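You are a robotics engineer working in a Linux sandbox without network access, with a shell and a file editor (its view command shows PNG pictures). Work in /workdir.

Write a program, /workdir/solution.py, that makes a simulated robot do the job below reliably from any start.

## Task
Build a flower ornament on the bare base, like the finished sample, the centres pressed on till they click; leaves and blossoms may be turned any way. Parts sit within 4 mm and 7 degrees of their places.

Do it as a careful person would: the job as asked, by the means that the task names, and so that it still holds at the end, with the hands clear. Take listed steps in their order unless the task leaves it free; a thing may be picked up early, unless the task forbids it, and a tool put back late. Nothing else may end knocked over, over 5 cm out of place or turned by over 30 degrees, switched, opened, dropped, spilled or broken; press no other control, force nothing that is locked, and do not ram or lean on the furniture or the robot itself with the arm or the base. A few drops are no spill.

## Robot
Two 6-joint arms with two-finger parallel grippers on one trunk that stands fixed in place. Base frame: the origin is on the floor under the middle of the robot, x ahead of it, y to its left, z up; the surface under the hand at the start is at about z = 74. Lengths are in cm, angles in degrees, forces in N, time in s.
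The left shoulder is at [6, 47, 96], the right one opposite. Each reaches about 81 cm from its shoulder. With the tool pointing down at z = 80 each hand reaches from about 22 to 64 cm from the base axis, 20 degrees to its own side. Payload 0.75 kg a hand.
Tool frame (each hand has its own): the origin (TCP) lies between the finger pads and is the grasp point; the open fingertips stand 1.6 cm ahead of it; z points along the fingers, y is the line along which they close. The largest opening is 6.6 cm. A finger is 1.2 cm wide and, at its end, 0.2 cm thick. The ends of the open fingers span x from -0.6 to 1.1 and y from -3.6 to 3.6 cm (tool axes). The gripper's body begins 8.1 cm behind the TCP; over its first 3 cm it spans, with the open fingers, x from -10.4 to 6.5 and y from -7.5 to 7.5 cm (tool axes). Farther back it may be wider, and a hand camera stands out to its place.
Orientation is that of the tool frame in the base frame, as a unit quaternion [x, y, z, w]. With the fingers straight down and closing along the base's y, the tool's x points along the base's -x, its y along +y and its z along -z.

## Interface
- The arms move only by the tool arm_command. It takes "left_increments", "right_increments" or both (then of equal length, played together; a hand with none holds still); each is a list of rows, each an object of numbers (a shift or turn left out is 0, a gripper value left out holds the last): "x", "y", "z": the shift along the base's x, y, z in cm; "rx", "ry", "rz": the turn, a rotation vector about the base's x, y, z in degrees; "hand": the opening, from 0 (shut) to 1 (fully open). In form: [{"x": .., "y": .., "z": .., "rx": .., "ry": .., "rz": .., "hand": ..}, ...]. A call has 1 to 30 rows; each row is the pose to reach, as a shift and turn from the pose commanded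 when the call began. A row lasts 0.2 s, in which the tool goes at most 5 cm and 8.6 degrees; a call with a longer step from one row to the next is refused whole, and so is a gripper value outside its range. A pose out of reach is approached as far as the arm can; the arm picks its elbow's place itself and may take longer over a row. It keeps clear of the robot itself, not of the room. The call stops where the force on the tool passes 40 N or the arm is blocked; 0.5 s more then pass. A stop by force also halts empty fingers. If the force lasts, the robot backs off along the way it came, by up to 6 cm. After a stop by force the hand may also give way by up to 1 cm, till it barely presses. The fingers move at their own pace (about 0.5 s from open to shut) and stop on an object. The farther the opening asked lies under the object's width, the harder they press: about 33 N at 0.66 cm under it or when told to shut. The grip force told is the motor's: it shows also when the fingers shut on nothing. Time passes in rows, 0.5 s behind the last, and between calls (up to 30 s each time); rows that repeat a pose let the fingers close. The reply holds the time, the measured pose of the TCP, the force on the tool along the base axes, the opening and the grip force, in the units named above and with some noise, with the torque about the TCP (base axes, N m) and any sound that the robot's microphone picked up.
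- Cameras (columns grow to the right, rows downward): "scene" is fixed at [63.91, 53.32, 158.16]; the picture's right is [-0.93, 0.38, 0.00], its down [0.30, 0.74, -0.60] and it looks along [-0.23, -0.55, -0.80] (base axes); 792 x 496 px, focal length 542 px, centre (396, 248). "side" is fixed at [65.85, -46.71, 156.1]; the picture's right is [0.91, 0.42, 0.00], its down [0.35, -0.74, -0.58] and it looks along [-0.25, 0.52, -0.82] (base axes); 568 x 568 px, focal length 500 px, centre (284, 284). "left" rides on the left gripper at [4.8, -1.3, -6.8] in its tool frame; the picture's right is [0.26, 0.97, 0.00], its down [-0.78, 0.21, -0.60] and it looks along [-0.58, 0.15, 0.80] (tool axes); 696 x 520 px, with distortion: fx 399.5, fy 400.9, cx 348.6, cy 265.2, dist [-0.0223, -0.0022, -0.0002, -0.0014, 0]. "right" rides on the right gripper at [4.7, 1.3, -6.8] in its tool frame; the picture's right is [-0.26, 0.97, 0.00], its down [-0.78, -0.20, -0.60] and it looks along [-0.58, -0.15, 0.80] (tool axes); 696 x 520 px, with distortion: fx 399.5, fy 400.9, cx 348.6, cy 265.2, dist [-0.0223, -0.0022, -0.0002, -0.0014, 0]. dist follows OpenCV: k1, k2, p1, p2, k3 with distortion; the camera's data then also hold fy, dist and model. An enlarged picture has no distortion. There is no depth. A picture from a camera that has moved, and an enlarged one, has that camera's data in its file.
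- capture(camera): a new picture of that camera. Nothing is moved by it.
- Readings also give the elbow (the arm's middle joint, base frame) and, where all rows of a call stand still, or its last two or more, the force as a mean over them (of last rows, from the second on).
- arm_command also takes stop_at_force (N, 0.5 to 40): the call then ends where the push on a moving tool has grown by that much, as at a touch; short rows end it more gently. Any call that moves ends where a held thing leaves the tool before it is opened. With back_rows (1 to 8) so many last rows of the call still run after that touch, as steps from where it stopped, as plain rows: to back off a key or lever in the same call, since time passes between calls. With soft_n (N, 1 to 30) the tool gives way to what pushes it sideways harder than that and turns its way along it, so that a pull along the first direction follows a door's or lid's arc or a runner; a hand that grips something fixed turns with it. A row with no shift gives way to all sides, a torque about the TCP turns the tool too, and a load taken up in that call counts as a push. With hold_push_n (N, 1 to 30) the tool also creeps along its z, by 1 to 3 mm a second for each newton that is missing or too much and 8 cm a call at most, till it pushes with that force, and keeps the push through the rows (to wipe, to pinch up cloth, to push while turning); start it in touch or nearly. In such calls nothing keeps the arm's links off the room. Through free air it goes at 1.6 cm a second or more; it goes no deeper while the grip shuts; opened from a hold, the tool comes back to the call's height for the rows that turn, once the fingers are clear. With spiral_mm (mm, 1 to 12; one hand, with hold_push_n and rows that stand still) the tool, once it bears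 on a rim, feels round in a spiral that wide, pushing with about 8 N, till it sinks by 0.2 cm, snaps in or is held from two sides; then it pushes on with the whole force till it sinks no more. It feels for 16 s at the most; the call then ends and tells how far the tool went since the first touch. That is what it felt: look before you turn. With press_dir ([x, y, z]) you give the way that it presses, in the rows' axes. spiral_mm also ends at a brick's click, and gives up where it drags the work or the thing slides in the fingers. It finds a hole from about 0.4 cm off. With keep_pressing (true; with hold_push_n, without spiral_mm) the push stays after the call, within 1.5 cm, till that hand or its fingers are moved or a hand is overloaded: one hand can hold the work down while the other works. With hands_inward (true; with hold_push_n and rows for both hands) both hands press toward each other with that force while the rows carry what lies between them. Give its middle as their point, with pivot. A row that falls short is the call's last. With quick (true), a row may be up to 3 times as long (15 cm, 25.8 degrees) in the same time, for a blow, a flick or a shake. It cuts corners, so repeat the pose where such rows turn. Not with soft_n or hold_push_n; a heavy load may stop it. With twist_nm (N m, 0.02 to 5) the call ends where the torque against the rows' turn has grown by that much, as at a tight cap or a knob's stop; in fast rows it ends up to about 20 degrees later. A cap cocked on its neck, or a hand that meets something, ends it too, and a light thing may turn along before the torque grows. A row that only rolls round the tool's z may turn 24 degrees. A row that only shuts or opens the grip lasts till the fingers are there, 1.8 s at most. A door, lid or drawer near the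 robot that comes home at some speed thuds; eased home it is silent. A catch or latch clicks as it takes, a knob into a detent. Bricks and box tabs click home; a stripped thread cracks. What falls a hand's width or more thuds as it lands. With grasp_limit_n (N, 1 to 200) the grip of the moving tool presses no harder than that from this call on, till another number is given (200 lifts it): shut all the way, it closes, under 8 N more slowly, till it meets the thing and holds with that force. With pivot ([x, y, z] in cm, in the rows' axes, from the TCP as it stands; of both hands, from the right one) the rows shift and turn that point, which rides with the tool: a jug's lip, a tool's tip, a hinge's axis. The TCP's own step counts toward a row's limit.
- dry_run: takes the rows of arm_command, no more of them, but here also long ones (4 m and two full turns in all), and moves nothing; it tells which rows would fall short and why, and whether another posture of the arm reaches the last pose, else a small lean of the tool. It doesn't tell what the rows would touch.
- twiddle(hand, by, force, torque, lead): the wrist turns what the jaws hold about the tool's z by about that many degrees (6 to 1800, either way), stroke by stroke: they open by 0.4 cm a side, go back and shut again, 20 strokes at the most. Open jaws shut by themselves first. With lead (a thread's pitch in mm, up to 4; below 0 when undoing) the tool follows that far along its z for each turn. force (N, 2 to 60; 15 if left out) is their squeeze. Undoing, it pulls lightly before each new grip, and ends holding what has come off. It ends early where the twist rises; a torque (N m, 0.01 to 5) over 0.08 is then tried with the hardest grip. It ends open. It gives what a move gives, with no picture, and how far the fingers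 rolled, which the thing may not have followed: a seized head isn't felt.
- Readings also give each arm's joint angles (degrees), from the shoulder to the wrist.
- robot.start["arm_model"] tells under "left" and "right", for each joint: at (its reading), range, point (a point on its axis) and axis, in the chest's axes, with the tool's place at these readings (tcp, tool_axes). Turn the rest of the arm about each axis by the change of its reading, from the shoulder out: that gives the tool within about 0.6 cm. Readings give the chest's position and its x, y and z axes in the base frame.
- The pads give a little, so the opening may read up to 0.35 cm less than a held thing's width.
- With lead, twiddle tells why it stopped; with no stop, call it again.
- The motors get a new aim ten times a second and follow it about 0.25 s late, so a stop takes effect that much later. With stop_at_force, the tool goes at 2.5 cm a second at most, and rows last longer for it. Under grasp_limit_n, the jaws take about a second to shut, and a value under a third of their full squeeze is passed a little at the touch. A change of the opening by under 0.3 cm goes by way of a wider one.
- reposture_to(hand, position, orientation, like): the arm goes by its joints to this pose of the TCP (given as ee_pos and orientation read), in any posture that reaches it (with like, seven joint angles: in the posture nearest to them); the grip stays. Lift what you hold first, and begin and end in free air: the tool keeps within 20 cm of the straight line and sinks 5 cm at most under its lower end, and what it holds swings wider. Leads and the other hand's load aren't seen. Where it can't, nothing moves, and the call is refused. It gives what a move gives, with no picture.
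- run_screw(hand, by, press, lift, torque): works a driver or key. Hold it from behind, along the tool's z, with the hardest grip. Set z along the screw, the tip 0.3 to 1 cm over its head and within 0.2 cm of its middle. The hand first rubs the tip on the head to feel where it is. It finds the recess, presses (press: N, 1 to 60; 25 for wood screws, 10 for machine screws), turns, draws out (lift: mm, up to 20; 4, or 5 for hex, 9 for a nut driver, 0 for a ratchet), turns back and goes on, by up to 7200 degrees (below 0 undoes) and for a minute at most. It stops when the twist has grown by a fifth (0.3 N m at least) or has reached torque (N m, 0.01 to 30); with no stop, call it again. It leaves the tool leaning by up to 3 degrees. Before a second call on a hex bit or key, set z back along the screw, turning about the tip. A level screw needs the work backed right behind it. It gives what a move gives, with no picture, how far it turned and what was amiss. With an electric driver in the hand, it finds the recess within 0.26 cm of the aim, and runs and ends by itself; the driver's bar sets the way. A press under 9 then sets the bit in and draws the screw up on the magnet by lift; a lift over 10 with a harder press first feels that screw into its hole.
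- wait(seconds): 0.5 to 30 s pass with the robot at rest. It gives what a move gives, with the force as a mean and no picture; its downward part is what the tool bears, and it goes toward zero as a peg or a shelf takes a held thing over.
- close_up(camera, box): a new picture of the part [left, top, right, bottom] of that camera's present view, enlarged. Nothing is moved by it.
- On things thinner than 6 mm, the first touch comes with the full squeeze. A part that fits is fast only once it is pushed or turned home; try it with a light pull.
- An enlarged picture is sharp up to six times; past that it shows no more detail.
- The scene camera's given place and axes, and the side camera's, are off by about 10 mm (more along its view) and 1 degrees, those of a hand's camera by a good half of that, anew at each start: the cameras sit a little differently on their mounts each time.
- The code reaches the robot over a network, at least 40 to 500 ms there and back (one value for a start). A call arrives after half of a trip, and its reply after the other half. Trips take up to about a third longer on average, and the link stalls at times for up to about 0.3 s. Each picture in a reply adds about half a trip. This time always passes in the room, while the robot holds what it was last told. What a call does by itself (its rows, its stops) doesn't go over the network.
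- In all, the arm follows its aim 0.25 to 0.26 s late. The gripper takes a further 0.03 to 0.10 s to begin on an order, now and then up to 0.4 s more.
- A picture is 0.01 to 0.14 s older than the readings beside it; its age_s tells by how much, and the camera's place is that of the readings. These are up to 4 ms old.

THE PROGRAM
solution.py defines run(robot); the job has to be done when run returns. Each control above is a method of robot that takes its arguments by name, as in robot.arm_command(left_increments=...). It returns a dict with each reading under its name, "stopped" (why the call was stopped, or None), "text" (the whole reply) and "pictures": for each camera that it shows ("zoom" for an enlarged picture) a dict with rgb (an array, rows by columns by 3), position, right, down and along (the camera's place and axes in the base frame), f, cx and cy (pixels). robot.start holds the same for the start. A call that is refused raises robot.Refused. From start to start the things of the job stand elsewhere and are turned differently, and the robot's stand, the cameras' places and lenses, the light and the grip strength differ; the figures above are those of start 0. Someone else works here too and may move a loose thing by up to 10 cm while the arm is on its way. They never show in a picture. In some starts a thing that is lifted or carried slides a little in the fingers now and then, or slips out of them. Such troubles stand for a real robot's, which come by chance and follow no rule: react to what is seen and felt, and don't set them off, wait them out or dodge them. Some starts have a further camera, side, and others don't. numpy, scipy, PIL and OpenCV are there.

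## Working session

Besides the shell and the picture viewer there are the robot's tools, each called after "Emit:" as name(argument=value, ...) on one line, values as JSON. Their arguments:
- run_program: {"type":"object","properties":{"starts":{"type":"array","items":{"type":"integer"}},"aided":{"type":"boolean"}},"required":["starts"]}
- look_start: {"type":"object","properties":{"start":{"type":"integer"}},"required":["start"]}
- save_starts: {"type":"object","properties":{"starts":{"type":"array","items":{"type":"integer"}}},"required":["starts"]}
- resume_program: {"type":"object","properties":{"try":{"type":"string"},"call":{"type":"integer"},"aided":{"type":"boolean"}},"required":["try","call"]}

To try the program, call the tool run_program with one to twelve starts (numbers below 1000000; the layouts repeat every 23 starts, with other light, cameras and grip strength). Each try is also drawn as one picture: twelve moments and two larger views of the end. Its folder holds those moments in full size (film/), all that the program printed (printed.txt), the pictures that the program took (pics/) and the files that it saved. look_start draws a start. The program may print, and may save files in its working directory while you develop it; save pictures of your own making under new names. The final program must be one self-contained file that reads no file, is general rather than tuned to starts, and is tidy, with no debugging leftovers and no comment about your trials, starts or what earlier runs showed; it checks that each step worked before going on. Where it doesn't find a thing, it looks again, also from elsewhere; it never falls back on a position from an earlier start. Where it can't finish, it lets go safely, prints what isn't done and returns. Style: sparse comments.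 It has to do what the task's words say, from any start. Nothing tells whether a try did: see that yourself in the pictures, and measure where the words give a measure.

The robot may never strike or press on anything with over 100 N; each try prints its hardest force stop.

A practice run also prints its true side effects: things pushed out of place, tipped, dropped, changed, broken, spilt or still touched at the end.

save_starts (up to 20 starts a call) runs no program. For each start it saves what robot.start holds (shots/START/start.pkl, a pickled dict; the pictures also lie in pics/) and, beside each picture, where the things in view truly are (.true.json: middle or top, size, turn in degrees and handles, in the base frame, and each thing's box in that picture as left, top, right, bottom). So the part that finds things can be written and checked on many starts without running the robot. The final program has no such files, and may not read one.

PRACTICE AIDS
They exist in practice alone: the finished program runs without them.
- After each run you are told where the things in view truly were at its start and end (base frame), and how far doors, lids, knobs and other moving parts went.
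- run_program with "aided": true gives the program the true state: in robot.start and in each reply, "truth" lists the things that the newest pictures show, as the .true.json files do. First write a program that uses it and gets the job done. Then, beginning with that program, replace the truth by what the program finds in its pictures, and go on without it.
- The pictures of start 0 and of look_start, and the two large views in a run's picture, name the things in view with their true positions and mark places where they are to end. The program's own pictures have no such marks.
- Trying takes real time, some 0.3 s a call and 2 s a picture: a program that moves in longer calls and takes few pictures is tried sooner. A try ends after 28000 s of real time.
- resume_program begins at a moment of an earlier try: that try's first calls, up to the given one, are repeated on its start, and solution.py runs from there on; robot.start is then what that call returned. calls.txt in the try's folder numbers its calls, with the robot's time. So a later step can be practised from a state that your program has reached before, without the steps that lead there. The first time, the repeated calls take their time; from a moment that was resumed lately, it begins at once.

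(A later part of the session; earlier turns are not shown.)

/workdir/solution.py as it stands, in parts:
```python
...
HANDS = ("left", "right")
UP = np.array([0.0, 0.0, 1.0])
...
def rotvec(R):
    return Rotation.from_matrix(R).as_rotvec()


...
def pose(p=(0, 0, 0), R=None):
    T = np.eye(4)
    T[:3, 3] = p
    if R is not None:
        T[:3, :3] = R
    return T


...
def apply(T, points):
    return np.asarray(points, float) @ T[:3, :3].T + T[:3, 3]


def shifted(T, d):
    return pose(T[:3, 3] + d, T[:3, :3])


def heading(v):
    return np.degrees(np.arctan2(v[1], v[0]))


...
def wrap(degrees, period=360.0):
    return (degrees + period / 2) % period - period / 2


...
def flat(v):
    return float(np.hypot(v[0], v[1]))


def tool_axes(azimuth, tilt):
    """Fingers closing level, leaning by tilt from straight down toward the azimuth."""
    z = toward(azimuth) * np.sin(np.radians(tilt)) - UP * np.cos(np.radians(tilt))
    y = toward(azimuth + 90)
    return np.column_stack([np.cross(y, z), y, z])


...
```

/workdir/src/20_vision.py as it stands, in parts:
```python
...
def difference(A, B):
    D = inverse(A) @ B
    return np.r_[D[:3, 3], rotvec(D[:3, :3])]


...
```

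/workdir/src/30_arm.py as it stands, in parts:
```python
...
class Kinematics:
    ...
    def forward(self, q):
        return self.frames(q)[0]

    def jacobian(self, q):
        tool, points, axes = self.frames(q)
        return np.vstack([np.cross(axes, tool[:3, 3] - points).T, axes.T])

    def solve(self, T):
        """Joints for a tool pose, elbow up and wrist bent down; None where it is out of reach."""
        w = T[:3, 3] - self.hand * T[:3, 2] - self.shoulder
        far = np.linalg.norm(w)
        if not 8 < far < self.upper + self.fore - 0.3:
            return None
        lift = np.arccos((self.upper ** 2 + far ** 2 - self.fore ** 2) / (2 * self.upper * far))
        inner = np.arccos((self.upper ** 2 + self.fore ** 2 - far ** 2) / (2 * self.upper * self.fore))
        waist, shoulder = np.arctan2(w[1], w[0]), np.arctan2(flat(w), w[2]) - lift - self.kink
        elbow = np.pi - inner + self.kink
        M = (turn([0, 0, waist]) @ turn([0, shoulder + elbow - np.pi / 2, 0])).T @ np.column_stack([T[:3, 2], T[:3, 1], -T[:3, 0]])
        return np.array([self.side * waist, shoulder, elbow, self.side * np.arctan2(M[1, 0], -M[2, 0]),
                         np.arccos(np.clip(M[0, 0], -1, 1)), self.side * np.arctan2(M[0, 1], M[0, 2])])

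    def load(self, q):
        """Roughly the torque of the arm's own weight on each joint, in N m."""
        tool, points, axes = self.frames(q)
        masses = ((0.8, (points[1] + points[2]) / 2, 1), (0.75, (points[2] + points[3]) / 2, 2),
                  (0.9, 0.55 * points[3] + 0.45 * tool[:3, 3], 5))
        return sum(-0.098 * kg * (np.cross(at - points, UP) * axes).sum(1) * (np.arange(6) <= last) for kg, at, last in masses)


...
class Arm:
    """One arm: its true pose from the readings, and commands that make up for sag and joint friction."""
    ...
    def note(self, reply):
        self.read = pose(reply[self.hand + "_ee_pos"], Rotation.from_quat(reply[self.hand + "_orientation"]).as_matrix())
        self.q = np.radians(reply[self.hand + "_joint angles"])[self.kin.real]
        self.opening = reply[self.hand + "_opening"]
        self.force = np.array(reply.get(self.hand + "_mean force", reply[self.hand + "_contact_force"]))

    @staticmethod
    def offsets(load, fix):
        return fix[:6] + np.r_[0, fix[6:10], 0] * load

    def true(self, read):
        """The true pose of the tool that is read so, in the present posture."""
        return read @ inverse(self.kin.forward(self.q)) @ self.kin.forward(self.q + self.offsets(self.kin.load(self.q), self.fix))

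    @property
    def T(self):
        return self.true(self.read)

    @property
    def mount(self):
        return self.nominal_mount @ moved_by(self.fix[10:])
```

View /workdir/v/a.png

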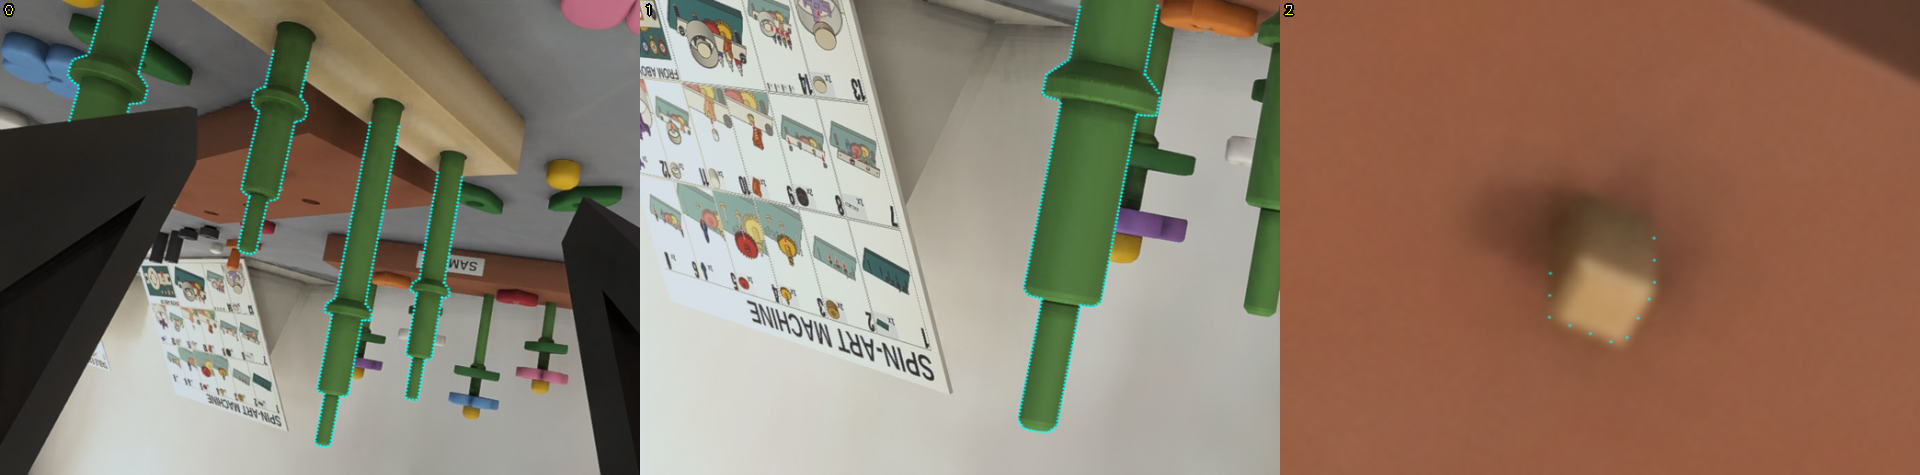

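```bash
cd /workdir; python3 - <<'E'
s=open('src/30_arm.py').read()
s=s.replace('''    def solve(self, T):
        """Joints for a tool pose, elbow up and wrist bent down; None where it is out of reach."""''','''    def solve(self, T, near=None):
        """Joints for a tool pose, elbow up, with the wrist nearest to a posture; None where out of reach."""''')
old=s[s.index("        return np.array([self.side * waist"):s.index("    def load(self")]
s=s.replace(old,'''        q = np.array([self.side * waist, shoulder, elbow, self.side * np.arctan2(M[1, 0], -M[2, 0]),
                      np.arccos(np.clip(M[0, 0], -1, 1)), self.side * np.arctan2(M[0, 1], M[0, 2])])
        flipped = np.r_[q[:3], wrap(q[3] + np.pi, 2 * np.pi), -q[4], wrap(q[5] + np.pi, 2 * np.pi)]
        return min(q, flipped, key=lambda j: abs(j[3] - (0 if near is None else near[3])))

''')
s+='''
    @property
    def joints(self):
        """The true joint angles; the tool's pose is read more finely than the joints themselves."""
        rough = self.q + self.offsets(self.kin.load(self.q), self.fix)
        fine = self.kin.solve(self.T, rough)
        return rough if fine is None or abs(rough[4]) < 0.12 else fine

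    def command_for(self, joints, tension):
        load = self.kin.load(joints)
        return joints - self.offsets(load, self.fix) - self.SAG * load + tension

    def send(self, commands, opening=None, **options):
        """Plays joint commands as rows; the first command is the one that holds now."""
        poses = [self.kin.forward(commands[0])]
        for a, b in zip(commands, commands[1:]):
            for n in range(1, 80):
                more = [self.kin.forward(a + (b - a) * (i + 1) / n) for i in range(n)]
                steps = np.array([difference(A, B) for A, B in zip(poses[-1:] + more, more)])
                if (np.linalg.norm(steps[:, :3], axis=1).max() < 4.0 and np.linalg.norm(steps[:, 3:], axis=1).max() < 0.14
                        and np.abs(b - a).max() < 0.17 * n):
                    break
            poses += more
        sounds = ""
        for first in range(0, len(poses) - 1, 30):
            origin, rows = poses[first], []
            for T in poses[first + 1:first + 31]:
                values = np.r_[T[:3, 3] - origin[:3, 3], np.degrees(rotvec(T[:3, :3] @ origin[:3, :3].T))]
                rows.append(dict(zip(("x", "y", "z", "rx", "ry", "rz"), values.tolist())))
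                if opening is not None:
                    rows[-1]["hand"] = float(np.clip(opening / 6.6, 0, 1))
            reply = self.robot.arm_command(**{self.hand + "_increments": rows}, **options)
            self.note(reply)
            sounds += reply["text"]
            if reply["stopped"]:
                break
        return dict(reply, text=sounds)

    def follow(self, path, opening=None, rest=0, gently=False, **options):
        """Moves through true joint postures. gently: each joint first takes up its slack."""
        last = self.joints
        commands = [self.command_for(last, self.tension)]
        for joints in path:
            step = joints - last
            before, self.tension = self.tension, np.where(np.abs(step) > 2e-4, np.sign(step) * self.BAND, self.tension)
            if gently and len(commands) == 1 and np.any(before * self.tension <= 0):
                commands += [self.command_for(last, self.tension)] * 2
            commands.append(self.command_for(joints, self.tension))
            last = joints
        return self.send(commands + commands[-1:] * rest, opening, **options)

    def grip(self, opening, **options):
        return self.send([self.command_for(self.joints, self.tension)] * 2, opening, **options)

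    def step_for(self, goal, point, height, tilt):
        """The joint step that brings a point of the tool to its goal; joints that would have to turn back are spared."""
        T, joints = self.T, self.joints
        J = self.kin.jacobian(joints)
        J[:3] += np.cross(J[3:].T, T[:3, :3] @ point).T
        weight = 1 / np.r_[0.02, 0.02, height, np.radians([tilt] * 3)]
        J, error = J * weight[:, None], weight * np.r_[apply(goal, point) - apply(T, point), rotvec(goal[:3, :3] @ T[:3, :3].T)]
        best = (np.inf, None)
        for pattern in range(1, 64):
            used, step = (pattern >> np.arange(6)) % 2 > 0, np.zeros(6)
            step[used] = np.linalg.lstsq(J[:, used], error, rcond=None)[0]
            stray = used * (np.radians(0.04) + 0.1 * np.abs(step) + 0.35 * self.BAND * (step * self.tension <= 0))
            cost = ((J @ step - error) ** 2).sum() + ((J * stray) ** 2).sum()
            best = min(best, (cost, step), key=lambda b: b[0])
        return best[1]

    def settle(self, goal, point=np.zeros(3), side=0.04, height=0.12, tilt=1.5, tries=6):
        """Nudges the joints till a point of the tool is at its goal; tells whether it got there."""
        for attempt in range(tries + 1):
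            miss = apply(goal, point) - apply(self.T, point)
            if flat(miss) < side and abs(miss[2]) < height and np.linalg.norm(difference(goal, self.T)[3:]) < np.radians(tilt):
                return True
            if attempt < tries:
                self.follow([self.joints + self.step_for(goal, point, 0.5 * height, 0.4 * tilt)], rest=1)
        return False
'''
open('src/30_arm.py','w').write(s)
E
cat > explore5.py <<'E'

def run(robot):
    np.set_printoptions(precision=2,suppress=True,linewidth=200)
    f=open('out.txt','w')
    def P(*a): print(*a,file=f,flush=True)
    S=robot.start; rng=np.random.default_rng(1); A={h:Arm(robot,h) for h in HANDS}; D=np.degrees
    def at(a,p,t,off=0): return pose(p,tool_axes(heading(np.array(p)-a.kin.shoulder)+off,t))
    for a in A.values():
        q=a.kin.solve(at(a,[26,-30*a.kin.side,104],20)); a.follow([q]); P('park',D(a.joints-q))
    a=A['right']
    def rnd(neg):
        while 1:
            p=[rng.uniform(32,55),rng.uniform(-30,-5),rng.uniform(86,98)]; q=a.kin.solve(at(a,p,rng.uniform(10,70),rng.uniform(-30,30)))
            if q is not None and abs(q[3])<1.4 and abs(q[4])>0.23 and (q[4]<0)==neg and q[2]>0.6: return q
    for i in range(10):
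        q=rnd(i%2==0); q0=a.joints; t=robot.start['time']
        r=a.follow([q]); P('cross',D(q0),D(q),'err',D(a.joints-q),r['stopped'],r['time'])
        if abs(a.joints-q).max()>0.2:
            T=a.kin.forward(q); like=np.zeros(7); like[a.kin.real]=D(q)
            try:
                r=robot.reposture_to(hand='right',position=T[:3,3].tolist(),orientation=Rotation.from_matrix(T[:3,:3]).as_quat().tolist(),like=like.tolist()); a.note(r); P('  reposture',D(a.joints-q),r['time'])
            except robot.Refused as e: P('  refused',e)
    for i in range(6):
        while 1:
            p=[rng.uniform(45,58),rng.uniform(-15,0),rng.uniform(86,91)]; G=at(a,p,rng.uniform(15,45),rng.uniform(-20,20)); q=a.kin.solve(G)
            u=a.kin.solve(shifted(G,3*UP))
            if q is not None and u is not None and abs(q[3])<1.0 and q[4]>0.26 and u[2]>0.55: break
        a.follow([u]); a.follow([q],gently=True,rest=1); P('pose',D(q))
        for k in range(4):
            if k in(1,2): G=shifted(G,np.r_[rng.normal(0,.12,2),0])
            if k==3:
                G=shifted(a.T,-0.5*UP)
            for it in range(6):
                m=G[:3,3]-a.T[:3,3]
                if flat(m)<0.04 and abs(m[2])<0.12: P('   ok',k,it,m*10,D(difference(G,a.T)[3:])); break
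                st=a.step_for(G,np.zeros(3),0.06,0.6); j0=a.joints; rev=(st*a.tension<0)*1; a.follow([j0+st],rest=1,gently=k==3)
                P('   ',k,it,'miss',m*10,'step',D(st),'rev',rev,'over',D(a.joints-j0-st))
    b=[t for t in S['truth'] if 'base' in t['name']][0]['centre']
    a.grip(0)
    for off in (0,25):
        G=at(a,[b[0]+1,b[1]-7,80.5],30,off); a.follow([a.kin.solve(shifted(G,6*UP))]); a.follow([a.kin.solve(G)],gently=True)
        for i in range(14):
            z=a.T[2,3]; a.follow([a.kin.solve(shifted(a.T,-0.3*UP))],rest=2)
            P('down',a.T[:3,3],a.force)
            if z-a.T[2,3]<0.1: break
        j0=a.joints; c0=a.command_for(j0,a.tension); J=a.kin.jacobian(j0); c=c0; T0=a.T
        for F in (0,5,10,15,20,10,0):
            tau=J[:3].T@(-F*UP)/100; c1=c0+Arm.GIVE*tau; r=a.send([c,(c+c1)/2]+[c1]*4); c=c1
            P('press',F,'tau',tau,'force',a.force,'meas tau',J.T@np.r_[a.force/100,r['right_torque']],'dq',D(a.joints-j0),'dp',a.T[:3,3]-T0[:3,3],r['stopped'])
        a.follow([a.kin.solve(shifted(G,6*UP))])
E
cat src/*.py explore5.py > solution.py
```

```text
(no output)
```

Emit:
run_program(starts=[0,10], aided=true)

```text
start 0: the program ran to its end; ended at 233 s after 163 calls; force stops 0; side effects: none; picture: runs/008_start0/film.png
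truly, at the start (base frame, cm): bare clay base middle [51.3, -0.5, 76.2], turned -90.0 degrees; short stem middle [35.4, 20.7, 80.7], turned -100.0 degrees; clay leaf pair middle [64.7, 17.5, 74.5], turned 99.0 degrees; pink clay blossom middle [46.0, 29.6, 74.5], turned 67.0 degrees; tallest stem middle [46.0, 18.9, 82.7], turned -100.0 degrees; clay leaf pair middle [39.9, 6.6, 74.5], turned 2.0 degrees; blue clay blossom middle [38.6, -0.5, 74.5], turned -58.0 degrees; shortest stem middle [40.7, 19.8, 79.7], turned -100.0 degrees; clay leaf pair middle [54.1, -22.3, 74.5], turned 11.0 degrees; white clay blossom middle [39.4, -16.5, 74.5], turned 169.0 degrees; tall stem middle [51.3, 17.9, 81.7], turned -100.0 degrees; clay leaf pair middle [62.6, 10.1, 74.5], turned 6.0 degrees; purple clay blossom middle [28.2, -21.2, 74.5], turned -94.0 degrees; red heart bead middle [64.3, -22.2, 74.6], turned -102.0 degrees; orange heart bead middle [29.3, 4.9, 74.6], turned -147.0 degrees; flower centre middle [27.9, 15.7, 74.7], turned 5.0 degrees
truly, at the end (base frame, cm): bare clay base middle [51.3, -0.5, 76.2], turned -90.0 degrees; short stem middle [35.4, 20.7, 80.7], turned -100.0 degrees; clay leaf pair middle [64.7, 17.5, 74.5], turned 99.0 degrees; pink clay blossom middle [46.0, 29.6, 74.5], turned 67.0 degrees; tallest stem middle [46.0, 18.9, 82.7], turned -100.0 degrees; clay leaf pair middle [39.9, 6.6, 74.5], turned 2.0 degrees; blue clay blossom middle [38.6, -0.5, 74.5], turned -58.0 degrees; shortest stem middle [40.7, 19.8, 79.7], turned -100.0 degrees; clay leaf pair middle [54.1, -22.3, 74.5], turned 11.0 degrees; white clay blossom middle [39.4, -16.5, 74.5], turned 169.0 degrees; tall stem middle [51.3, 17.9, 81.7], turned -100.0 degrees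; clay leaf pair middle [62.6, 10.1, 74.5], turned 6.0 degrees; purple clay blossom middle [28.2, -21.2, 74.5], turned -94.0 degrees; red heart bead middle [64.3, -22.2, 74.6], turned -102.0 degrees; orange heart bead middle [29.3, 4.9, 74.6], turned -147.0 degrees; flower centre middle [27.9, 15.7, 74.7], turned 5.0 degrees

start 10: the program ran to its end; ended at 238 s after 181 calls; force stops 0; side effects: none; picture: runs/008_start10/film.png
truly, at the start (base frame, cm): bare clay base middle [47.6, 5.0, 76.2], turned -90.0 degrees; short stem middle [29.7, 24.2, 80.7], turned -90.0 degrees; clay leaf pair middle [62.3, 20.9, 74.5], turned 152.0 degrees; pink clay blossom middle [21.9, 10.6, 74.5], turned -164.0 degrees; tallest stem middle [40.5, 24.2, 82.7], turned -90.0 degrees; clay leaf pair middle [32.5, 9.2, 74.5], turned -62.0 degrees; blue clay blossom middle [34.8, -2.6, 74.5], turned 167.0 degrees; shortest stem middle [35.1, 24.2, 79.7], turned -90.0 degrees; clay leaf pair middle [61.3, 5.7, 74.5], turned -86.0 degrees; white clay blossom middle [59.8, -10.8, 74.5], turned -115.0 degrees; tall stem middle [45.9, 24.2, 81.7], turned -90.0 degrees; clay leaf pair middle [25.9, -9.3, 74.5], turned 41.0 degrees; purple clay blossom middle [46.6, -15.6, 74.5], turned -32.0 degrees; red heart bead middle [28.3, -19.2, 74.6], turned 172.0 degrees; orange heart bead middle [38.3, -22.4, 74.6], turned 71.0 degrees; flower centre middle [62.3, 32.6, 74.7], turned 11.0 degrees
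truly, at the end (base frame, cm): bare clay base middle [47.6, 5.0, 76.2], turned -90.0 degrees; short stem middle [29.7, 24.2, 80.7], turned -90.0 degrees; clay leaf pair middle [62.3, 20.9, 74.5], turned 152.0 degrees; pink clay blossom middle [21.9, 10.6, 74.5], turned -164.0 degrees; tallest stem middle [40.5, 24.2, 82.7], turned -90.0 degrees; clay leaf pair middle [32.5, 9.2, 74.5], turned -62.0 degrees; blue clay blossom middle [34.8, -2.6, 74.5], turned 167.0 degrees; shortest stem middle [35.1, 24.2, 79.7], turned -90.0 degrees; clay leaf pair middle [61.3, 5.7, 74.5], turned -86.0 degrees; white clay blossom middle [59.8, -10.8, 74.5], turned -115.0 degrees; tall stem middle [45.9, 24.2, 81.7], turned -90.0 degrees; clay leaf pair middle [25.9, -9.3, 74.5], turned 41.0 degrees; purple clay blossom middle [46.6, -15.6, 74.5], turned -32.0 degrees; red heart bead middle [28.3, -19.2, 74.6], turned 172.0 degrees; orange heart bead middle [38.3, -22.4, 74.6], turned 71.0 degrees; flower centre middle [62.3, 32.6, 74.7], turned 11.0 degrees
```

```bash
cd /workdir; cut -c1-215 runs/008_start0/out.txt | head -150
```

```text
park [ 0.16 -0.04  0.1  -0.4  -0.31  0.21]
park [ 0.19  0.21 -0.52 -0.03  0.42  0.3 ]
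cross [ 40.54 -31.11 124.54  -0.03  66.68   0.3 ] [ 52.64  28.66 114.2   29.68 -32.39 -18.97] err [-0.23  0.4   0.01 -0.18  0.05 -0.01] None 7.3
cross [ 52.42  29.06 114.2   29.51 -32.34 -18.97] [ 55.71  19.47 104.54 -53.79  30.98  78.84] err [-0.03 -0.22  0.32 -0.45 -0.11  0.38] None 10.5
cross [ 55.68  19.25 104.86 -54.24  30.87  79.23] [ 40.48  19.74 116.    51.37 -18.57 -40.38] err [-0.12  0.15 -0.1  -0.53  0.16  0.54] None 14.2
cross [ 40.35  19.89 115.9   50.84 -18.4  -39.84] [ 32.27   5.94 116.06 -10.75  37.2   24.73] err [ 0.78 -0.22  0.35 -0.99 -0.21  1.66] None 16.8
cross [ 33.06   5.72 116.41 -11.74  36.99  26.39] [ 14.32  18.92 122.41 -63.6  -44.6   36.88] err [-0.01 -0.01 -0.17 -0.48  0.09  0.44] None 19.3
cross [ 14.31  18.91 122.24 -64.08 -44.51  37.32] [ 31.68  27.36  85.76  13.32  50.83 -39.07] err [-0.15 -0.11 -0.1   0.05  0.12 -0.33] None 22.9
cross [ 31.53  27.25  85.66  13.36  50.95 -39.4 ] [ 23.42  -0.87 136.97 -37.54 -15.26  30.4 ] err [ 0.37 -0.03  0.11  0.47 -0.17 -0.26] None 25.8
cross [ 23.79  -0.9  137.08 -37.07 -15.43  30.14] [ 28.67  15.86 104.28 -38.3   33.39  61.55] err [-0.5   0.28 -0.24  0.22  0.27 -0.53] None 27.9
cross [ 28.16  16.13 104.04 -38.07  33.67  61.02] [ 49.09  26.56 108.77  65.63 -24.4  -48.94] err [-0.31 -0.11  0.05 -1.5   0.46  1.4 ] None 31.3
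cross [ 48.78  26.45 108.82  64.13 -23.94 -47.54] [ 42.52  -5.48 122.04   9.01  28.61 -14.01] err [ 0.51 -0.46  0.53 -1.36 -0.5   1.63] None 33.7
pose [ 42.66  27.    91.01  28.65  26.77 -41.4 ]
    0 0 miss [-2.42 -0.38 -1.65] step [ 0.    0.    0.45  0.98  0.   -0.82] rev [0 0 0 0 0 0] over [-0.05  0.23 -0.39 -0.41  0.28  0.32]
    0 1 miss [-1.22 -0.18  1.15] step [ 0.    0.    0.    0.15  0.34 -0.09] rev [0 0 0 0 1 0] over [-0.01 -0.02  0.17  0.35 -0.07 -0.36]
    0 2 miss [0.48 0.02 2.15] step [ 0.    0.    0.    0.   -0.19  0.  ] rev [0 0 0 0 1 0] over [-0.02  0.01  0.04 -0.01  0.05 -0.22]
    0 3 miss [0.08 0.22 2.35] step [ 0.    0.    0.    0.24 -0.11  0.  ] rev [0 0 0 0 0 0] over [ 0.01  0.03  0.02  0.4  -0.08 -0.16]
    0 4 miss [ 0.08 -0.68  2.05] step [ 0.    0.    0.   -0.37  0.    0.  ] rev [0 0 0 1 0 0] over [-0.05  0.1  -0.04  0.07 -0.11 -0.3 ]
    0 5 miss [-0.92 -0.08  2.85] step [0.   0.   0.   0.24 0.2  0.  ] rev [0 0 0 1 1 0] over [ 0.08 -0.06  0.05 -0.98  0.36  1.26]
    1 0 miss [0.55 1.75 4.05] step [ 0.    0.    0.    1.23 -0.49 -1.32] rev [0 0 0 0 1 0] over [-0.06  0.05 -0.02  0.46 -0.2  -0.48]
    1 1 miss [-0.95 -0.45  2.15] step [0.   0.   0.   0.   0.28 0.  ] rev [0 0 0 0 1 0] over [ 0.03  0.04 -0.04  0.34  0.01 -0.26]
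    1 2 miss [ 0.25 -1.05  2.45] step [ 0.    0.    0.   -0.65  0.    0.57] rev [0 0 0 1 0 1] over [-0.06  0.02  0.03 -0.28 -0.13  0.22]
    1 3 miss [-1.05  0.55  3.25] step [ 0.    0.    0.    0.69  0.15 -0.64] rev [0 0 0 1 0 1] over [-0.   -0.02  0.    0.02  0.13  0.33]
    1 4 miss [ 0.25 -0.15  3.05] step [ 0.    0.    0.    0.   -0.13 -0.34] rev [0 0 0 0 1 0] over [ 0.01  0.    0.06  0.27  0.   -0.6 ]
    1 5 miss [ 0.35 -0.45  3.05] step [ 0.    0.    0.   -0.23 -0.12  0.56] rev [0 0 0 1 0 1] over [-0.04  0.02  0.02 -0.02 -0.13 -0.1 ]
    2 0 miss [-0.52 -1.91  3.15] step [ 0.   -0.63  0.38 -0.8   0.    0.85] rev [0 1 0 0 0 0] over [ 0.02 -0.1   0.01  0.19 -0.03 -0.05]
    2 1 miss [ 0.18 -0.41 -1.05] step [ 0.    0.    0.   -0.36  0.    0.24] rev [0 0 0 0 0 0] over [-0.01 -0.02  0.01  0.36  0.01 -0.24]
   ok 2 2 [ 0.18 -0.31 -1.15] [-0.52 -0.44  0.09]
    3 0 miss [ 0.  0. -5.] step [ 0.    0.51  0.    0.   -0.13  0.  ] rev [0 1 0 0 0 0] over [-0.   -0.29  0.12 -1.03 -0.29  0.88]
    3 1 miss [-1.3  1.6 -2. ] step [ 0.    0.31  0.    1.51  0.   -1.45] rev [0 0 0 1 0 1] over [-0.05  0.04 -0.06  0.18  0.28 -0.38]
   ok 3 2 [0.3 0.  0.4] [-0.26  0.28 -0.18]
pose [34.12 39.42 63.08 -2.27 57.68  6.51]
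    0 0 miss [ 0.57 -2.99  0.27] step [ 0.    0.    0.   -0.94  0.37  0.37] rev [0 0 0 1 1 1] over [-0.09  0.21 -0.12 -0.14  0.41 -0.4 ]
    0 1 miss [0.07 1.71 2.47] step [ 0.    0.    0.    0.45 -0.34  0.16] rev [0 0 0 1 1 0] over [-0.11  0.    0.05  0.4  -0.14  0.12]
    0 2 miss [-0.23 -0.19  2.37] step [ 0.    0.    0.    0.    0.   -0.44] rev [0 0 0 0 0 1] over [-0.02 -0.01  0.17 -0.01 -0.5  -0.19]
    0 3 miss [-1.13 -0.49  2.77] step [0.   0.   0.   0.08 0.33 0.  ] rev [0 0 0 0 1 0] over [ 0.02 -0.01  0.22 -0.11  0.72 -0.03]
    0 4 miss [2.57 1.91 5.27] step [ 0.   -0.42  0.    0.   -0.83  0.25] rev [0 1 0 0 1 1] over [-0.09  0.41 -0.25  0.38 -0.03 -0.27]
    0 5 miss [-0.53 -0.49  2.67] step [ 0.   -0.41  0.26  0.    0.    0.  ] rev [0 0 0 0 0 0] over [ 0.04 -0.11 -0.08 -0.11 -0.25  0.06]
    1 0 miss [-0.4  -0.33 -1.93] step [0.   0.   0.15 0.   0.   0.  ] rev [0 0 0 0 0 0] over [-0.06 -0.04 -0.14  0.15 -0.02 -0.11]
    1 1 miss [-0.5  -0.23 -2.23] step [ 0.    0.    0.42  0.   -0.4   0.  ] rev [0 0 0 0 0 0] over [ 0.01 -0.05 -0.15 -0.08  0.07  0.16]
    1 2 miss [-0.5  -0.13 -1.43] step [0.   0.   0.13 0.05 0.   0.  ] rev [0 0 0 0 0 0] over [-0.01 -0.11  0.33 -0.06 -0.36  0.  ]
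   ok 1 3 [ 0.1   0.37 -0.03] [-0.5  -0.52  0.1 ]
    2 0 miss [ 1.15  0.68 -0.03] step [ 0.    0.    0.    0.   -0.39  0.  ] rev [0 0 0 0 0 0] over [-0.01  0.06 -0.17 -0.08  0.27 -0.01]
   ok 2 1 [ 0.05  0.38 -0.63] [-0.45 -0.76  0.06]
    3 0 miss [ 0.  0. -5.] step [ 0.    0.    1.06  0.   -1.43  0.  ] rev [0 0 0 0 0 0] over [ 0.01 -0.13  0.19 -0.04 -0.3   0.18]
   ok 3 1 [-0.1 -0.2 -0.6] [-0.06 -0.61  0.12]
pose [41.89 28.59 85.86  2.55 47.5  -7.46]
    0 0 miss [ 2.86  0.97 -0.64] step [ 0.    0.18  0.   -0.43 -0.91  0.17] rev [0 0 0 1 0 0] over [-0.    0.14  0.06 -0.14  0.3   0.13]
    0 1 miss [0.96 1.27 2.06] step [ 0.    0.    0.    0.14 -0.48  0.  ] rev [0 0 0 1 0 0] over [ 0.06  0.08 -0.03 -0.2  -0.42  0.15]
    0 2 miss [-1.04 -1.03  1.66] step [0.   0.   0.   0.   0.43 0.  ] rev [0 0 0 0 1 0] over [-0.05  0.    0.34  0.15 -0.07 -0.09]
    0 3 miss [1.16 1.07 4.06] step [ 0.   -0.4   0.    0.   -0.29 -0.14] rev [0 1 0 0 1 1] over [ 0.13  0.08  0.02 -0.14  0.01  0.31]
    0 4 miss [ 0.76 -0.43  0.86] step [ 0.   -0.1   0.   -0.32  0.    0.  ] rev [0 0 0 1 0 0] over [-0.02 -0.11 -0.03  0.03 -0.22 -0.89]
    0 5 miss [-0.74 -0.53 -1.54] step [0.   0.   0.18 0.   0.   0.99] rev [0 0 0 0 0 1] over [-0.   -0.06 -0.09 -0.06  0.23  0.56]
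    1 0 miss [ 0.1  -1.34 -1.24] step [ 0.    0.    0.16 -0.41  0.   -0.23] rev [0 0 0 0 0 1] over [ 0.02  0.02  0.01  0.15 -0.33 -0.23]
    1 1 miss [-0.3  -1.04 -0.44] step [ 0.    0.    0.16 -0.21  0.    0.29] rev [0 0 0 0 0 1] over [-0.06  0.01 -0.22  0.06  0.35 -0.36]
   ok 1 2 [-0.3   0.16 -0.34] [ 1.27 -0.9  -0.26]
    2 0 miss [ 0.1  -0.62 -0.34] step [ 0.    0.    0.06 -0.19  0.    0.4 ] rev [0 0 0 0 0 0] over [ 0.03 -0.1   0.12  0.24 -0.25 -0.18]
    2 1 miss [ 0.4  -0.82 -0.44] step [ 0.    0.    0.05 -0.33  0.    0.28] rev [0 0 0 0 0 0] over [-0.   -0.02  0.12 -0.06  0.28  0.36]
    2 2 miss [1.1  1.18 0.76] step [ 0.    0.    0.    0.   -0.48 -0.33] rev [0 0 0 0 0 1] over [ 0.   -0.02  0.12 -0.14 -0.32  0.36]
    2 3 miss [-0.6   0.08  0.36] step [ 0.   -0.08  0.09  0.21  0.   -0.4 ] rev [0 0 0 1 0 0] over [ 0.06  0.05 -0.06 -0.41 -0.06  0.48]
    2 4 miss [-0.6  -0.02  0.16] step [ 0.    0.    0.08  0.18  0.   -0.25] rev [0 0 0 0 0 0] over [-0.05  0.02 -0.16  0.61  0.14 -0.52]
    2 5 miss [ 0.4  -1.12 -0.04] step [ 0.    0.    0.08 -0.42  0.    0.34] rev [0 0 0 1 0 1] over [ 0.06  0.01 -0.15 -0.74  0.1   0.29]
    3 0 miss [ 0.  0. -5.] step [ 0.    0.57  0.    0.   -0.24  0.  ] rev [0 1 0 0 0 0] over [-0.03 -0.    0.23  0.48 -0.19 -0.16]
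    3 1 miss [ 1.1 -0.2  1.1] step [ 0.    0.    0.   -0.36 -0.22  0.  ] rev [0 0 0 0 0 0] over [ 0.02  0.02  0.08 -0.17  0.26 -0.04]
    3 2 miss [0.8 1.1 1.8] step [ 0.    0.    0.    0.   -0.42  0.22] rev [0 0 0 0 0 0] over [ 0.04  0.03  0.02 -0.04  0.01 -0.05]
    3 3 miss [0.1 0.1 1.7] step [ 0.    0.    0.    0.   -0.06  0.12] rev [0 0 0 0 0 0] over [ 0.    0.01  0.01 -0.    0.05 -0.12]
    3 4 miss [0.1 0.1 1.8] step [ 0.    0.    0.    0.   -0.06  0.12] rev [0 0 0 0 0 0] over [ 0.02  0.02  0.02 -0.01  0.03 -0.09]
    3 5 miss [ 0.2 -0.   2. ] step [ 0.    0.    0.   -0.05 -0.07  0.15] rev [0 0 0 0 0 0] over [-0.04  0.04 -0.06  0.15 -0.07 -0.14]
pose [39.26 49.91 45.16  0.99 59.69 -2.32]
    0 0 miss [-1.25 -1.38 -3.79] step [ 0.    0.    0.53  0.    0.   -0.2 ] rev [0 0 0 0 0 0] over [ 0.02 -0.02  0.26 -0.3   0.09  0.03]
    0 1 miss [0.75 1.12 1.51] step [ 0.   -0.08  0.    0.13 -0.38  0.  ] rev [0 0 0 0 0 0] over [-0.03  0.03  0.06  0.31 -0.   -0.22]
    0 2 miss [ 0.55 -0.28  0.71] step [ 0.   -0.05  0.   -0.19 -0.06  0.21] rev [0 0 0 1 0 1] over [-0.    0.07 -0.03 -0.3  -0.14 -0.05]
    0 3 miss [-0.95  0.42  0.41] step [ 0.   -0.13  0.17  0.31  0.    0.05] rev [0 0 0 1 0 0] over [ 0.01  0.3  -0.53 -0.07  0.59  0.05]
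   ok 0 4 [0.15 0.22 0.81] [-0.09 -0.09 -0.  ]
    1 0 miss [-0.9  -1.6   0.81] step [ 0.   -0.42  0.59 -0.22  0.    0.11] rev [0 0 0 1 0 0] over [-0.04  0.34 -0.44  0.37 -0.1  -0.2 ]
    1 1 miss [-0.8  -1.5   0.71] step [ 0.   -0.38  0.54 -0.22  0.    0.09] rev [0 0 0 0 0 0] over [-0.07  0.2   0.53 -0.31 -0.37  0.3 ]
    1 2 miss [-0.3   2.    5.31] step [ 0.   -0.44  0.    0.58 -0.16 -0.51] rev [0 0 0 1 0 1] over [0.04 0.04 0.46 0.1  0.02 0.18]
    1 3 miss [1.9  0.6  3.61] step [ 0.   -0.25  0.   -0.24 -0.49 -0.07] rev [0 0 0 1 0 0] over [ 0.01 -0.23  0.04  0.15 -0.57 -0.66]
    1 4 miss [-1.1  -1.6  -3.29] step [ 0.    0.    0.51 -0.19  0.    0.68] rev [0 0 0 0 0 1] over [-0.01 -0.08  0.09 -0.43  0.44  0.6 ]
    1 5 miss [0.4  2.1  0.51] step [ 0.    0.    0.    0.47 -0.51 -0.64] rev [0 0 0 1 0 1] over [-0.   -0.17  0.29  0.52 -0.23 -0.13]
    2 0 miss [ 3.2  -1.13 -0.59] step [ 0.    0.    0.26 -0.97 -0.86  0.36] rev [0 0 0 1 0 1] over [-0.02  0.05 -0.44 -0.18  0.34 -0.18]
    2 1 miss [-0.8   0.27 -1.89] step [0.   0.   0.17 0.25 0.   0.12] rev [0 0 0 1 0 0] over [-0.02  0.03 -0.23 -0.18 -0.13 -0.06]
    2 2 miss [-1.3  -0.03 -2.09] step [0.   0.   0.29 0.27 0.   0.  ] rev [0 0 0 0 0 0] over [ 0.01 -0.14  0.84  0.32 -0.8  -0.07]
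    2 3 miss [ 1.1  -0.43  2.71] step [ 0.   -0.22  0.   -0.35 -0.09  0.08] rev [0 0 0 1 0 0] over [-0.03  0.27 -0.41 -0.07  1.19  0.1 ]
    2 4 miss [1.6  1.97 2.21] step [ 0.   -0.09  0.    0.18 -0.75 -0.19] rev [0 0 0 1 0 1] over [ 0.01  0.02 -0.01 -0.19 -0.18  0.37]
    2 5 miss [-0.7   0.07  0.01] step [ 0.   -0.09  0.16  0.17  0.   -0.36] rev [0 0 0 0 0 0] over [ 0.03 -0.13  0.19  0.14 -0.68 -0.15]
    3 0 miss [ 0.  0. -5.] step [ 0.    0.    1.03  0.   -1.24  0.  ] rev [0 0 0 0 0 0] over [-0.02 -0.14 -0.64  0.13  0.46 -0.16]
    3 1 miss [-0.8 -0.8 -5.3] step [ 0.    0.    0.97  0.   -0.81  0.  ] rev [0 0 0 0 0 0] over [-0.02  0.07  0.24  0.   -0.18 -0.11]
    3 2 miss [0.3 0.4 2.1] step [ 0.   -0.17  0.    0.04 -0.09  0.  ] rev [0 0 0 0 0 0] over [-0.03  0.14  0.    0.06  0.33 -0.07]
    3 3 miss [0.8 0.9 2.2] step [ 0.   -0.14  0.    0.07 -0.33  0.  ] rev [0 0 0 0 0 0] over [ 0.07  0.01  0.24 -0.1  -0.14  0.07]
    3 4 miss [0.7 0.  1.6] step [ 0.   -0.12  0.   -0.16 -0.13  0.22] rev [0 0 0 1 0 1] over [-0.08  0.09 -0.09  0.02 -0.11 -0.07]
    3 5 miss [-1.   0.3  0.2] step [ 0.   -0.13  0.19  0.31  0.   -0.2 ] rev [0 0 0 1 0 1] over [ 0.01  0.06 -0.11 -0.32  0.22  0.53]
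pose [ 45.97  22.14  99.1  -25.2   26.54  38.33]
    0 0 miss [1.31 0.17 2.06] step [ 0.    0.    0.   -0.89 -0.28  0.55] rev [0 0 0 0 0 0] over [ 0.01  0.11  0.02 -0.1   0.15 -0.09]
    0 1 miss [0.21 0.57 2.46] step [ 0.    0.    0.   -0.1  -0.24  0.31] rev [0 0 0 0 0 0] over [ 0.01  0.01  0.03  0.06  0.21 -0.25]
    0 2 miss [0.31 0.57 2.66] step [ 0.    0.    0.   -0.18 -0.26  0.38] rev [0 0 0 0 0 0] over [-0.   -0.01  0.01 -0.15 -0.    0.29]
    0 3 miss [-0.29  0.07  2.06] step [ 0.    0.    0.    0.15  0.   -0.29] rev [0 0 0 1 0 1] over [ 0.11 -0.    0.02  0.55  0.11 -0.3 ]
    0 4 miss [ 1.41 -0.73  2.76] step [ 0.    0.    0.   -1.2  -0.05  0.97] rev [0 0 0 1 0 1] over [-0.04  0.01  0.09  0.48 -0.79 -0.92]
    0 5 miss [-0.09 -2.13  1.66] step [ 0.    0.    0.   -0.45  0.59  0.89] rev [0 0 0 0 1 0] over [-0.02 -0.02  0.06 -0.69  0.85  0.62]
    1 0 miss [-0.17  2.41  3.36] step [ 0.    0.    0.    0.48 -0.72 -0.45] rev [0 0 0 1 1 1] over [ 0.07  0.    0.05 -0.02 -0.35  0.34]
    1 1 miss [ 0.13 -1.39  2.36] step [ 0.    0.    0.   -0.46  0.33  0.16] rev [0 0 0 1 1 1] over [-0.02  0.02  0.01  0.67  0.12 -0.41]
    1 2 miss [0.73 0.01 3.46] step [ 0.   -0.34  0.   -0.36  0.    0.05] rev [0 1 0 0 0 0] over [-0.03 -0.5   0.18 -1.34  0.01  0.98]
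    1 3 miss [-1.47  1.41 -4.24] step [ 0.    0.43  0.    1.19 -0.32 -0.84] rev [0 1 0 1 1 1] over [ 0.02 -0.14 -0.07  1.14 -0.21 -1.05]
    1 4 miss [ 1.03 -1.89 -1.34] step [ 0.    0.17  0.   -1.16  0.34  1.07] rev [0 0 0 1 1 1] over [ 0.04  0.24  0.   -0.11  0.48  0.02]
    1 5 miss [0.73 1.41 2.96] step [ 0.    0.    0.   -0.3  -0.55  0.43] rev [0 0 0 0 1 0] over [ 0.02  0.04  0.07  0.18 -0.45 -0.01]
    2 0 miss [ 0.79 -2.63  2.16] step [ 0.    0.    0.   -1.16  0.6   0.94] rev [0 0 0 0 1 0] over [-0.07  0.01  0.01 -0.2  -0.13 -0.04]
    2 1 miss [-0.91  0.17  2.16] step [ 0.    0.    0.    0.59  0.   -0.38] rev [0 0 0 1 0 1] over [-0.02  0.06 -0.11  0.7   0.76 -0.64]
    2 2 miss [0.79 1.37 3.96] step [ 0.   -0.35  0.   -0.12 -0.39  0.  ] rev [0 1 0 1 1 0] over [ 0.09 -0.12  0.   -0.6  -0.82  0.25]
    2 3 miss [-0.81 -2.83 -2.74] step [ 0.    0.    0.55 -1.02  0.    1.41] rev [0 0 0 0 0 1] over [-0.05 -0.01 -0.41  0.22  0.08 -0.06]
    2 4 miss [-1.51 -1.23 -2.34] step [ 0.    0.    0.34  0.23  0.   -0.41] rev [0 0 0 1 0 1] over [-0.02 -0.03  0.17 -0.4  -0.01  0.73]
    2 5 miss [0.09 0.97 0.56] step [ 0.    0.    0.    0.14 -0.29 -0.48] rev [0 0 0 0 0 0] over [-0.   -0.01  0.01 -0.2   0.37  0.39]
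    3 0 miss [ 0.  0. -5.] step [ 0.    0.58  0.   -0.25 -0.2   0.36] rev [0 1 0 1 0 1] over [ 0.03  0.04  0.18 -0.01 -0.42 -0.23]
    3 1 miss [ 0.6 -0.7  0.9] step [ 0.    0.    0.05 -0.74  0.    0.99] rev [0 0 0 0 0 0] over [ 0.   -0.   -0.    0.69 -0.04 -0.93]
    3 2 miss [ 0.7 -0.6  1.1] step [ 0.    0.    0.   -0.71  0.    0.94] rev [0 0 0 0 0 0] over [ 0.01  0.02  0.05 -0.18 -0.02  0.15]
   ok 3 3 [-0.1  0.   1. ] [ 0.11  0.02 -0.04]
pose [44.04 47.37 50.96 -1.26 55.75  2.86]
    0 0 miss [ 1.05 -1.25 -1.18] step [ 0.    0.11  0.   -0.57  0.    0.41] rev [0 0 0 1 0 1] over [-0.03  0.24 -0.04 -0.22  0.14 -0.21]
    0 1 miss [-0.25  1.05  2.62] step [ 0.    0.    0.    0.32 -0.22  0.14] rev [0 0 0 1 0 0] over [ 0.01  0.23 -0.18 -0.14  0.54  0.43]
    0 2 miss [0.55 1.05 4.52] step [ 0.   -0.37  0.    0.13 -0.22 -0.42] rev [0 1 0 0 0 1] over [-0.04  0.11  0.14  0.25 -0.64 -0.21]
    0 3 miss [-0.75 -1.15  1.12] step [ 0.   -0.37  0.45  0.    0.    0.  ] rev [0 0 0 0 0 0] over [-0.01  0.15 -0.46  0.13  0.18 -0.06]
    0 4 miss [-0.35 -1.15 -1.08] step [ 0.    0.    0.24 -0.2   0.    0.  ] rev [0 0 0 1 0 0] over [ 0.02 -0.08  0.12 -0.24 -0.11 -0.07]
    0 5 miss [-0.35  0.25  0.22] step [0.   0.   0.   0.15 0.   0.27] rev [0 0 0 1 0 1] over [-0.04 -0.07  0.08  0.02  0.12  0.42]
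    1 0 miss [ 3.2  -0.55  0.22] step [ 0.    0.    0.   -0.91 -0.59  0.  ] rev [0 0 0 1 0 0] over [ 0.01  0.09 -0.3   0.25  0.81 -0.  ]
    1 1 miss [ 1.7   0.45 -0.48] step [ 0.    0.    0.25 -0.31 -0.79  0.11] rev [0 0 0 0 0 0] over [ 0.01 -0.13  0.06 -0.15 -0.35 -0.1 ]
    1 2 miss [-0.9  -0.45 -1.68] step [0.   0.   0.25 0.   0.   0.2 ] rev [0 0 0 0 0 0] over [-0.06 -0.04  0.19 -0.39 -0.64 -0.12]
    1 3 miss [-2.3   0.55 -0.28] step [ 0.   -0.2   0.38  0.71  0.    0.  ] rev [0 0 0 1 0 0] over [-0.    0.24 -0.49  0.49  0.35  0.04]
    1 4 miss [ 0.5  -1.35  0.02] step [ 0.   -0.1   0.18 -0.46  0.   -0.17] rev [0 0 0 1 0 1] over [ 0.01 -0.04  0.26 -0.12 -0.12 -0.44]
    1 5 miss [0.3  0.55 1.12] step [ 0.   -0.07  0.    0.   -0.16  0.52] rev [0 0 0 0 0 1] over [-0.05 -0.03  0.18 -0.12  0.09  0.  ]
    2 0 miss [-1.5   2.16  1.12] step [ 0.   -0.09  0.    0.92 -0.1  -0.51] rev [0 0 0 1 0 1] over [-0.01  0.07  0.01  0.11 -0.08  0.43]
   ok 2 1 [ 0.1  -0.24  0.82] [-0.16 -1.01  0.5 ]
    3 0 miss [ 0.  0. -5.] step [ 0.    0.    1.05  0.   -1.33  0.  ] rev [0 0 0 0 0 0] over [ 0.03 -0.07 -0.44 -0.01  0.26  0.12]
    3 1 miss [-0.5 -0.9 -3.4] step [ 0.    0.    0.6   0.   -0.45 -0.07] rev [0 0 0 0 0 0] over [ 0.    0.02  0.09  0.04 -0.14  0.1 ]
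    3 2 miss [ 0.3 -0.3  0.6] step [ 0.   -0.04  0.   -0.15  0.    0.  ] rev [0 0 0 1 0 0] over [-0.05 -0.06  0.17 -0.13  0.06 -0.19]
    3 3 miss [-0.1  1.2  0.6] step [ 0.    0.    0.    0.33 -0.24  0.  ] rev [0 0 0 1 0 0] over [ 0.01  0.03  0.04 -0.03 -0.32  0.  ]
    3 4 miss [-0.5 -0.6  0.3] step [ 0.   -0.17  0.24  0.    0.    0.  ] rev [0 0 0 0 0 0] over [-0.03  0.2  -0.08  0.07 -0.09 -0.06]
    3 5 miss [-0.3 -0.2  1.6] step [ 0.   -0.23  0.16  0.    0.    0.  ] rev [0 0 0 0 0 0] over [ 0.03 -0.11  0.27 -0.13 -0.29  0.09]
down [52.39 -7.65 80.24] [-0.67 -0.06  1.23]
down [52.5  -7.61 80.15] [0.38 0.74 1.24]
press 0 tau [0. 0. 0. 0. 0. 0.] force [0.   0.73 1.15] meas tau [ 0.3  -0.69 -0.48  0.07 -0.11  0.03] dq [-0.01  0.    0.1  -0.07 -0.09  0.19] dp [-0.01 -0.04 -0.05] None
press 5 tau [ 0.    3.05  1.78 -0.01  0.5  -0.  ] force [-0.35 -0.39  1.51] meas tau [-0.05 -0.85 -0.37 -0.01 -0.07  0.01] dq [-0.04  0.77  0.83 -0.51  0.39  0.28] dp [-0.55 -0.63 -1.39] None
press 10 tau [ 0.    6.09  3.56 -0.02  1.   -0.  ] force [1.14 1.34 7.24] meas tau [ 0.19 -4.82 -3.28  0.03 -1.15 -0.02] dq [-0.06  0.75  0.87 -0.49  0.37  0.25] dp [-0.55 -0.65 -1.39] None
press 15 tau [ 0.    9.14  5.34 -0.02  1.5  -0.  ] force [ 2.86  2.4  11.43] meas tau [-0.04 -7.74 -5.48  0.03 -1.97  0.02] dq [-0.06  0.72  0.9  -0.56  0.39  0.45] dp [-0.55 -0.67 -1.38] None
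press 20 tau [ 0.   12.19  7.12 -0.03  2.   -0.  ] force [ 4.4   4.49 16.65] meas tau [  0.31 -11.32  -8.17   0.14  -2.93   0.06] dq [-0.    0.84  0.53 -1.    0.94  0.58] dp [-0.54 -0.67 -1.38] None
press 10 tau [ 0.    6.09  3.56 -0.02  1.   -0.  ] force [ 0.96  0.57 10.62] meas tau [-0.1  -6.58 -4.07  0.   -1.18 -0.  ] dq [-0.05  0.89  0.44 -0.52  1.03  0.32] dp [-0.55 -0.64 -1.39] None
press 0 tau [0. 0. 0. 0. 0. 0.] force [ 0.61  0.26 -0.55] meas tau [-0.14  0.29  0.04  0.01 -0.    0.03] dq [-0.07  0.9   0.44 -0.46 -0.11  0.13] dp [-0.27 -0.43 -1.21] None
down [52.42 -7.55 80.33] [ 0.15 -0.12  1.1 ]
down [52.36 -7.57 79.8 ] [-0.89 -0.12  0.92]
down [52.38 -7.52 79.6 ] [ 0.25 -0.07  1.1 ]
down [52.38 -7.52 79.37] [0.24 0.2  1.12]
down [52.34 -7.53 79.  ] [0.63 0.45 1.25]
```

```bash
cd /workdir; grep -h press runs/008_start*/out.txt | tail -21 | cut -c1-200 | sed 's/meas tau/mt/' | awk 'NR%7>=2 && NR%7<=5'; cat > explore5.py <<'E'

import pickle
def run(robot):
    S=robot.start; A={h:Arm(robot,h) for h in HANDS}; D=np.degrees; log=[]
    def at(a,p,t,off=0): return pose(p,tool_axes(heading(np.array(p)-a.kin.shoulder)+off,t))
    for a in A.values(): a.follow([a.kin.solve(at(a,[26,-30*a.kin.side,104],20))])
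    a=A['right']; a.follow([a.kin.solve(at(a,[50,-5,90],25))],rest=3)
    mode=int(S['left_ee_pos'][0]<35)
    for j in ((4,3,2) if mode else (0,'x','z')):
        c=c0=a.command_for(a.joints,a.tension); T0=a.kin.forward(c0)
        for k in list(range(1,21))+list(range(19,-11,-1))+list(range(-9,1)):
            if j=='x': c1=a.kin.solve(shifted(T0,[0.05*k,0,0]))
            elif j=='z': c1=a.kin.solve(shifted(T0,[0,0,0.1*k]))
            else: c1=c0+np.radians(0.1*k)*np.eye(6)[j]
            r=a.send([c,c1]); c=c1; log.append((j,D(c1-c0),D(a.joints),D(a.q),a.read[:3,3],a.kin.forward(c1)[:3,3]-T0[:3,3]))
    pickle.dump(log,open('log.pkl','wb'))
E
cat src/*.py explore5.py > solution.py
```

```text
press 5 tau [ 0.    3.04  1.72 -0.21  0.34  0.  ] force [-2.09 -1.52 12.28] mt [ 0.1  -7.01 -3.38  0.44 -0.39  0.01] dq [ 0.07  0.04 -0.15 -0.54  0.1  -0.04] dp [0.02 0.   0.  ] None
press 10 tau [ 0.    6.07  3.45 -0.43  0.68  0.  ] force [-1.47 -0.35 17.19] mt [  0.37 -10.32  -5.58   0.78  -1.     0.02] dq [ 0.18  0.15 -0.58 -1.48  0.61  0.16] dp [0.02 0.01 0.01] None
press 15 tau [ 0.    9.11  5.17 -0.64  1.02  0.  ] force [ 1.01  1.95 24.37] mt [  0.49 -15.14  -9.04   1.24  -1.91   0.04] dq [ 0.33  0.04 -0.37 -2.16  0.24  0.02] dp [ 0.01 -0.   -0.  ] None
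press 20 tau [ 0.   12.15  6.89 -0.85  1.35  0.  ] force [ 1.13  2.92 27.8 ] mt [  0.82 -17.53 -10.64   1.49  -2.42   0.04] dq [ 0.41  0.04 -0.44 -2.6   0.32 -0.25] dp [ 0.  0. -0.] None
press 5 tau [ 0.    3.09  1.79 -0.    0.51  0.  ] force [-0.84 -1.23 11.6 ] mt [-0.14 -6.82 -3.56 -0.02 -0.82 -0.  ] dq [-0.01  0.05  0.04 -0.08 -0.18  0.06] dp [ 0.03  0.   -0.04] None
press 10 tau [ 0.    6.19  3.58 -0.    1.02  0.  ] force [ 1.36  1.69 14.27] mt [ 0.1  -9.3  -5.93  0.02 -1.94  0.01] dq [ 0.01  0.13 -0.24 -0.16  0.28  0.18] dp [ 0.02  0.   -0.04] None
press 15 tau [ 0.    9.28  5.37 -0.    1.52  0.  ] force [ 5.82  6.09 18.67] mt [ -0.05 -13.02  -9.5   -0.01  -3.4    0.  ] dq [ 0.    0.15 -0.25 -0.07  0.26 -0.05] dp [ 0.02  0.01 -0.05] None
press 20 tau [ 0.   12.37  7.16 -0.    2.03  0.  ] force [ 7.99  8.12 22.65] mt [ -0.13 -16.03 -11.95  -0.01  -4.37  -0.  ] dq [-0.07  0.16 -0.27  0.38  0.28 -0.2 ] dp [ 0.02  0.01 -0.06] None
press 5 tau [ 0.    3.1   1.76 -0.22  0.35  0.  ] force [-0.9  -0.71 13.58] mt [ 0.09 -8.13 -4.32  0.62 -0.66  0.05] dq [ 0.04  0.03 -0.03 -0.17 -0.02 -0.54] dp [-0.    0.01 -0.02] None
press 10 tau [ 0.    6.19  3.51 -0.44  0.7   0.  ] force [ 0.57  1.94 16.11] mt [  0.48 -10.37  -6.31   0.96  -1.48   0.08] dq [ 0.19 -0.03  0.04 -0.83 -0.2  -0.4 ] dp [-0.02  0.02 -0.03] None
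press 15 tau [ 0.    9.29  5.27 -0.65  1.05  0.  ] force [ 3.42  5.4  18.45] mt [  0.71 -12.68  -8.64   1.22  -2.46   0.02] dq [ 0.34 -0.03 -0.13 -1.72 -0.03 -0.37] dp [-0.03  0.02 -0.01] None
press 20 tau [ 0.   12.39  7.03 -0.87  1.41  0.  ] force [ 5.24  7.38 26.2 ] mt [  0.69 -18.01 -12.29   1.61  -3.56   0.  ] dq [ 0.52 -0.06 -0.13 -2.47 -0.11 -0.54] dp [-0.06  0.04 -0.02] None
```

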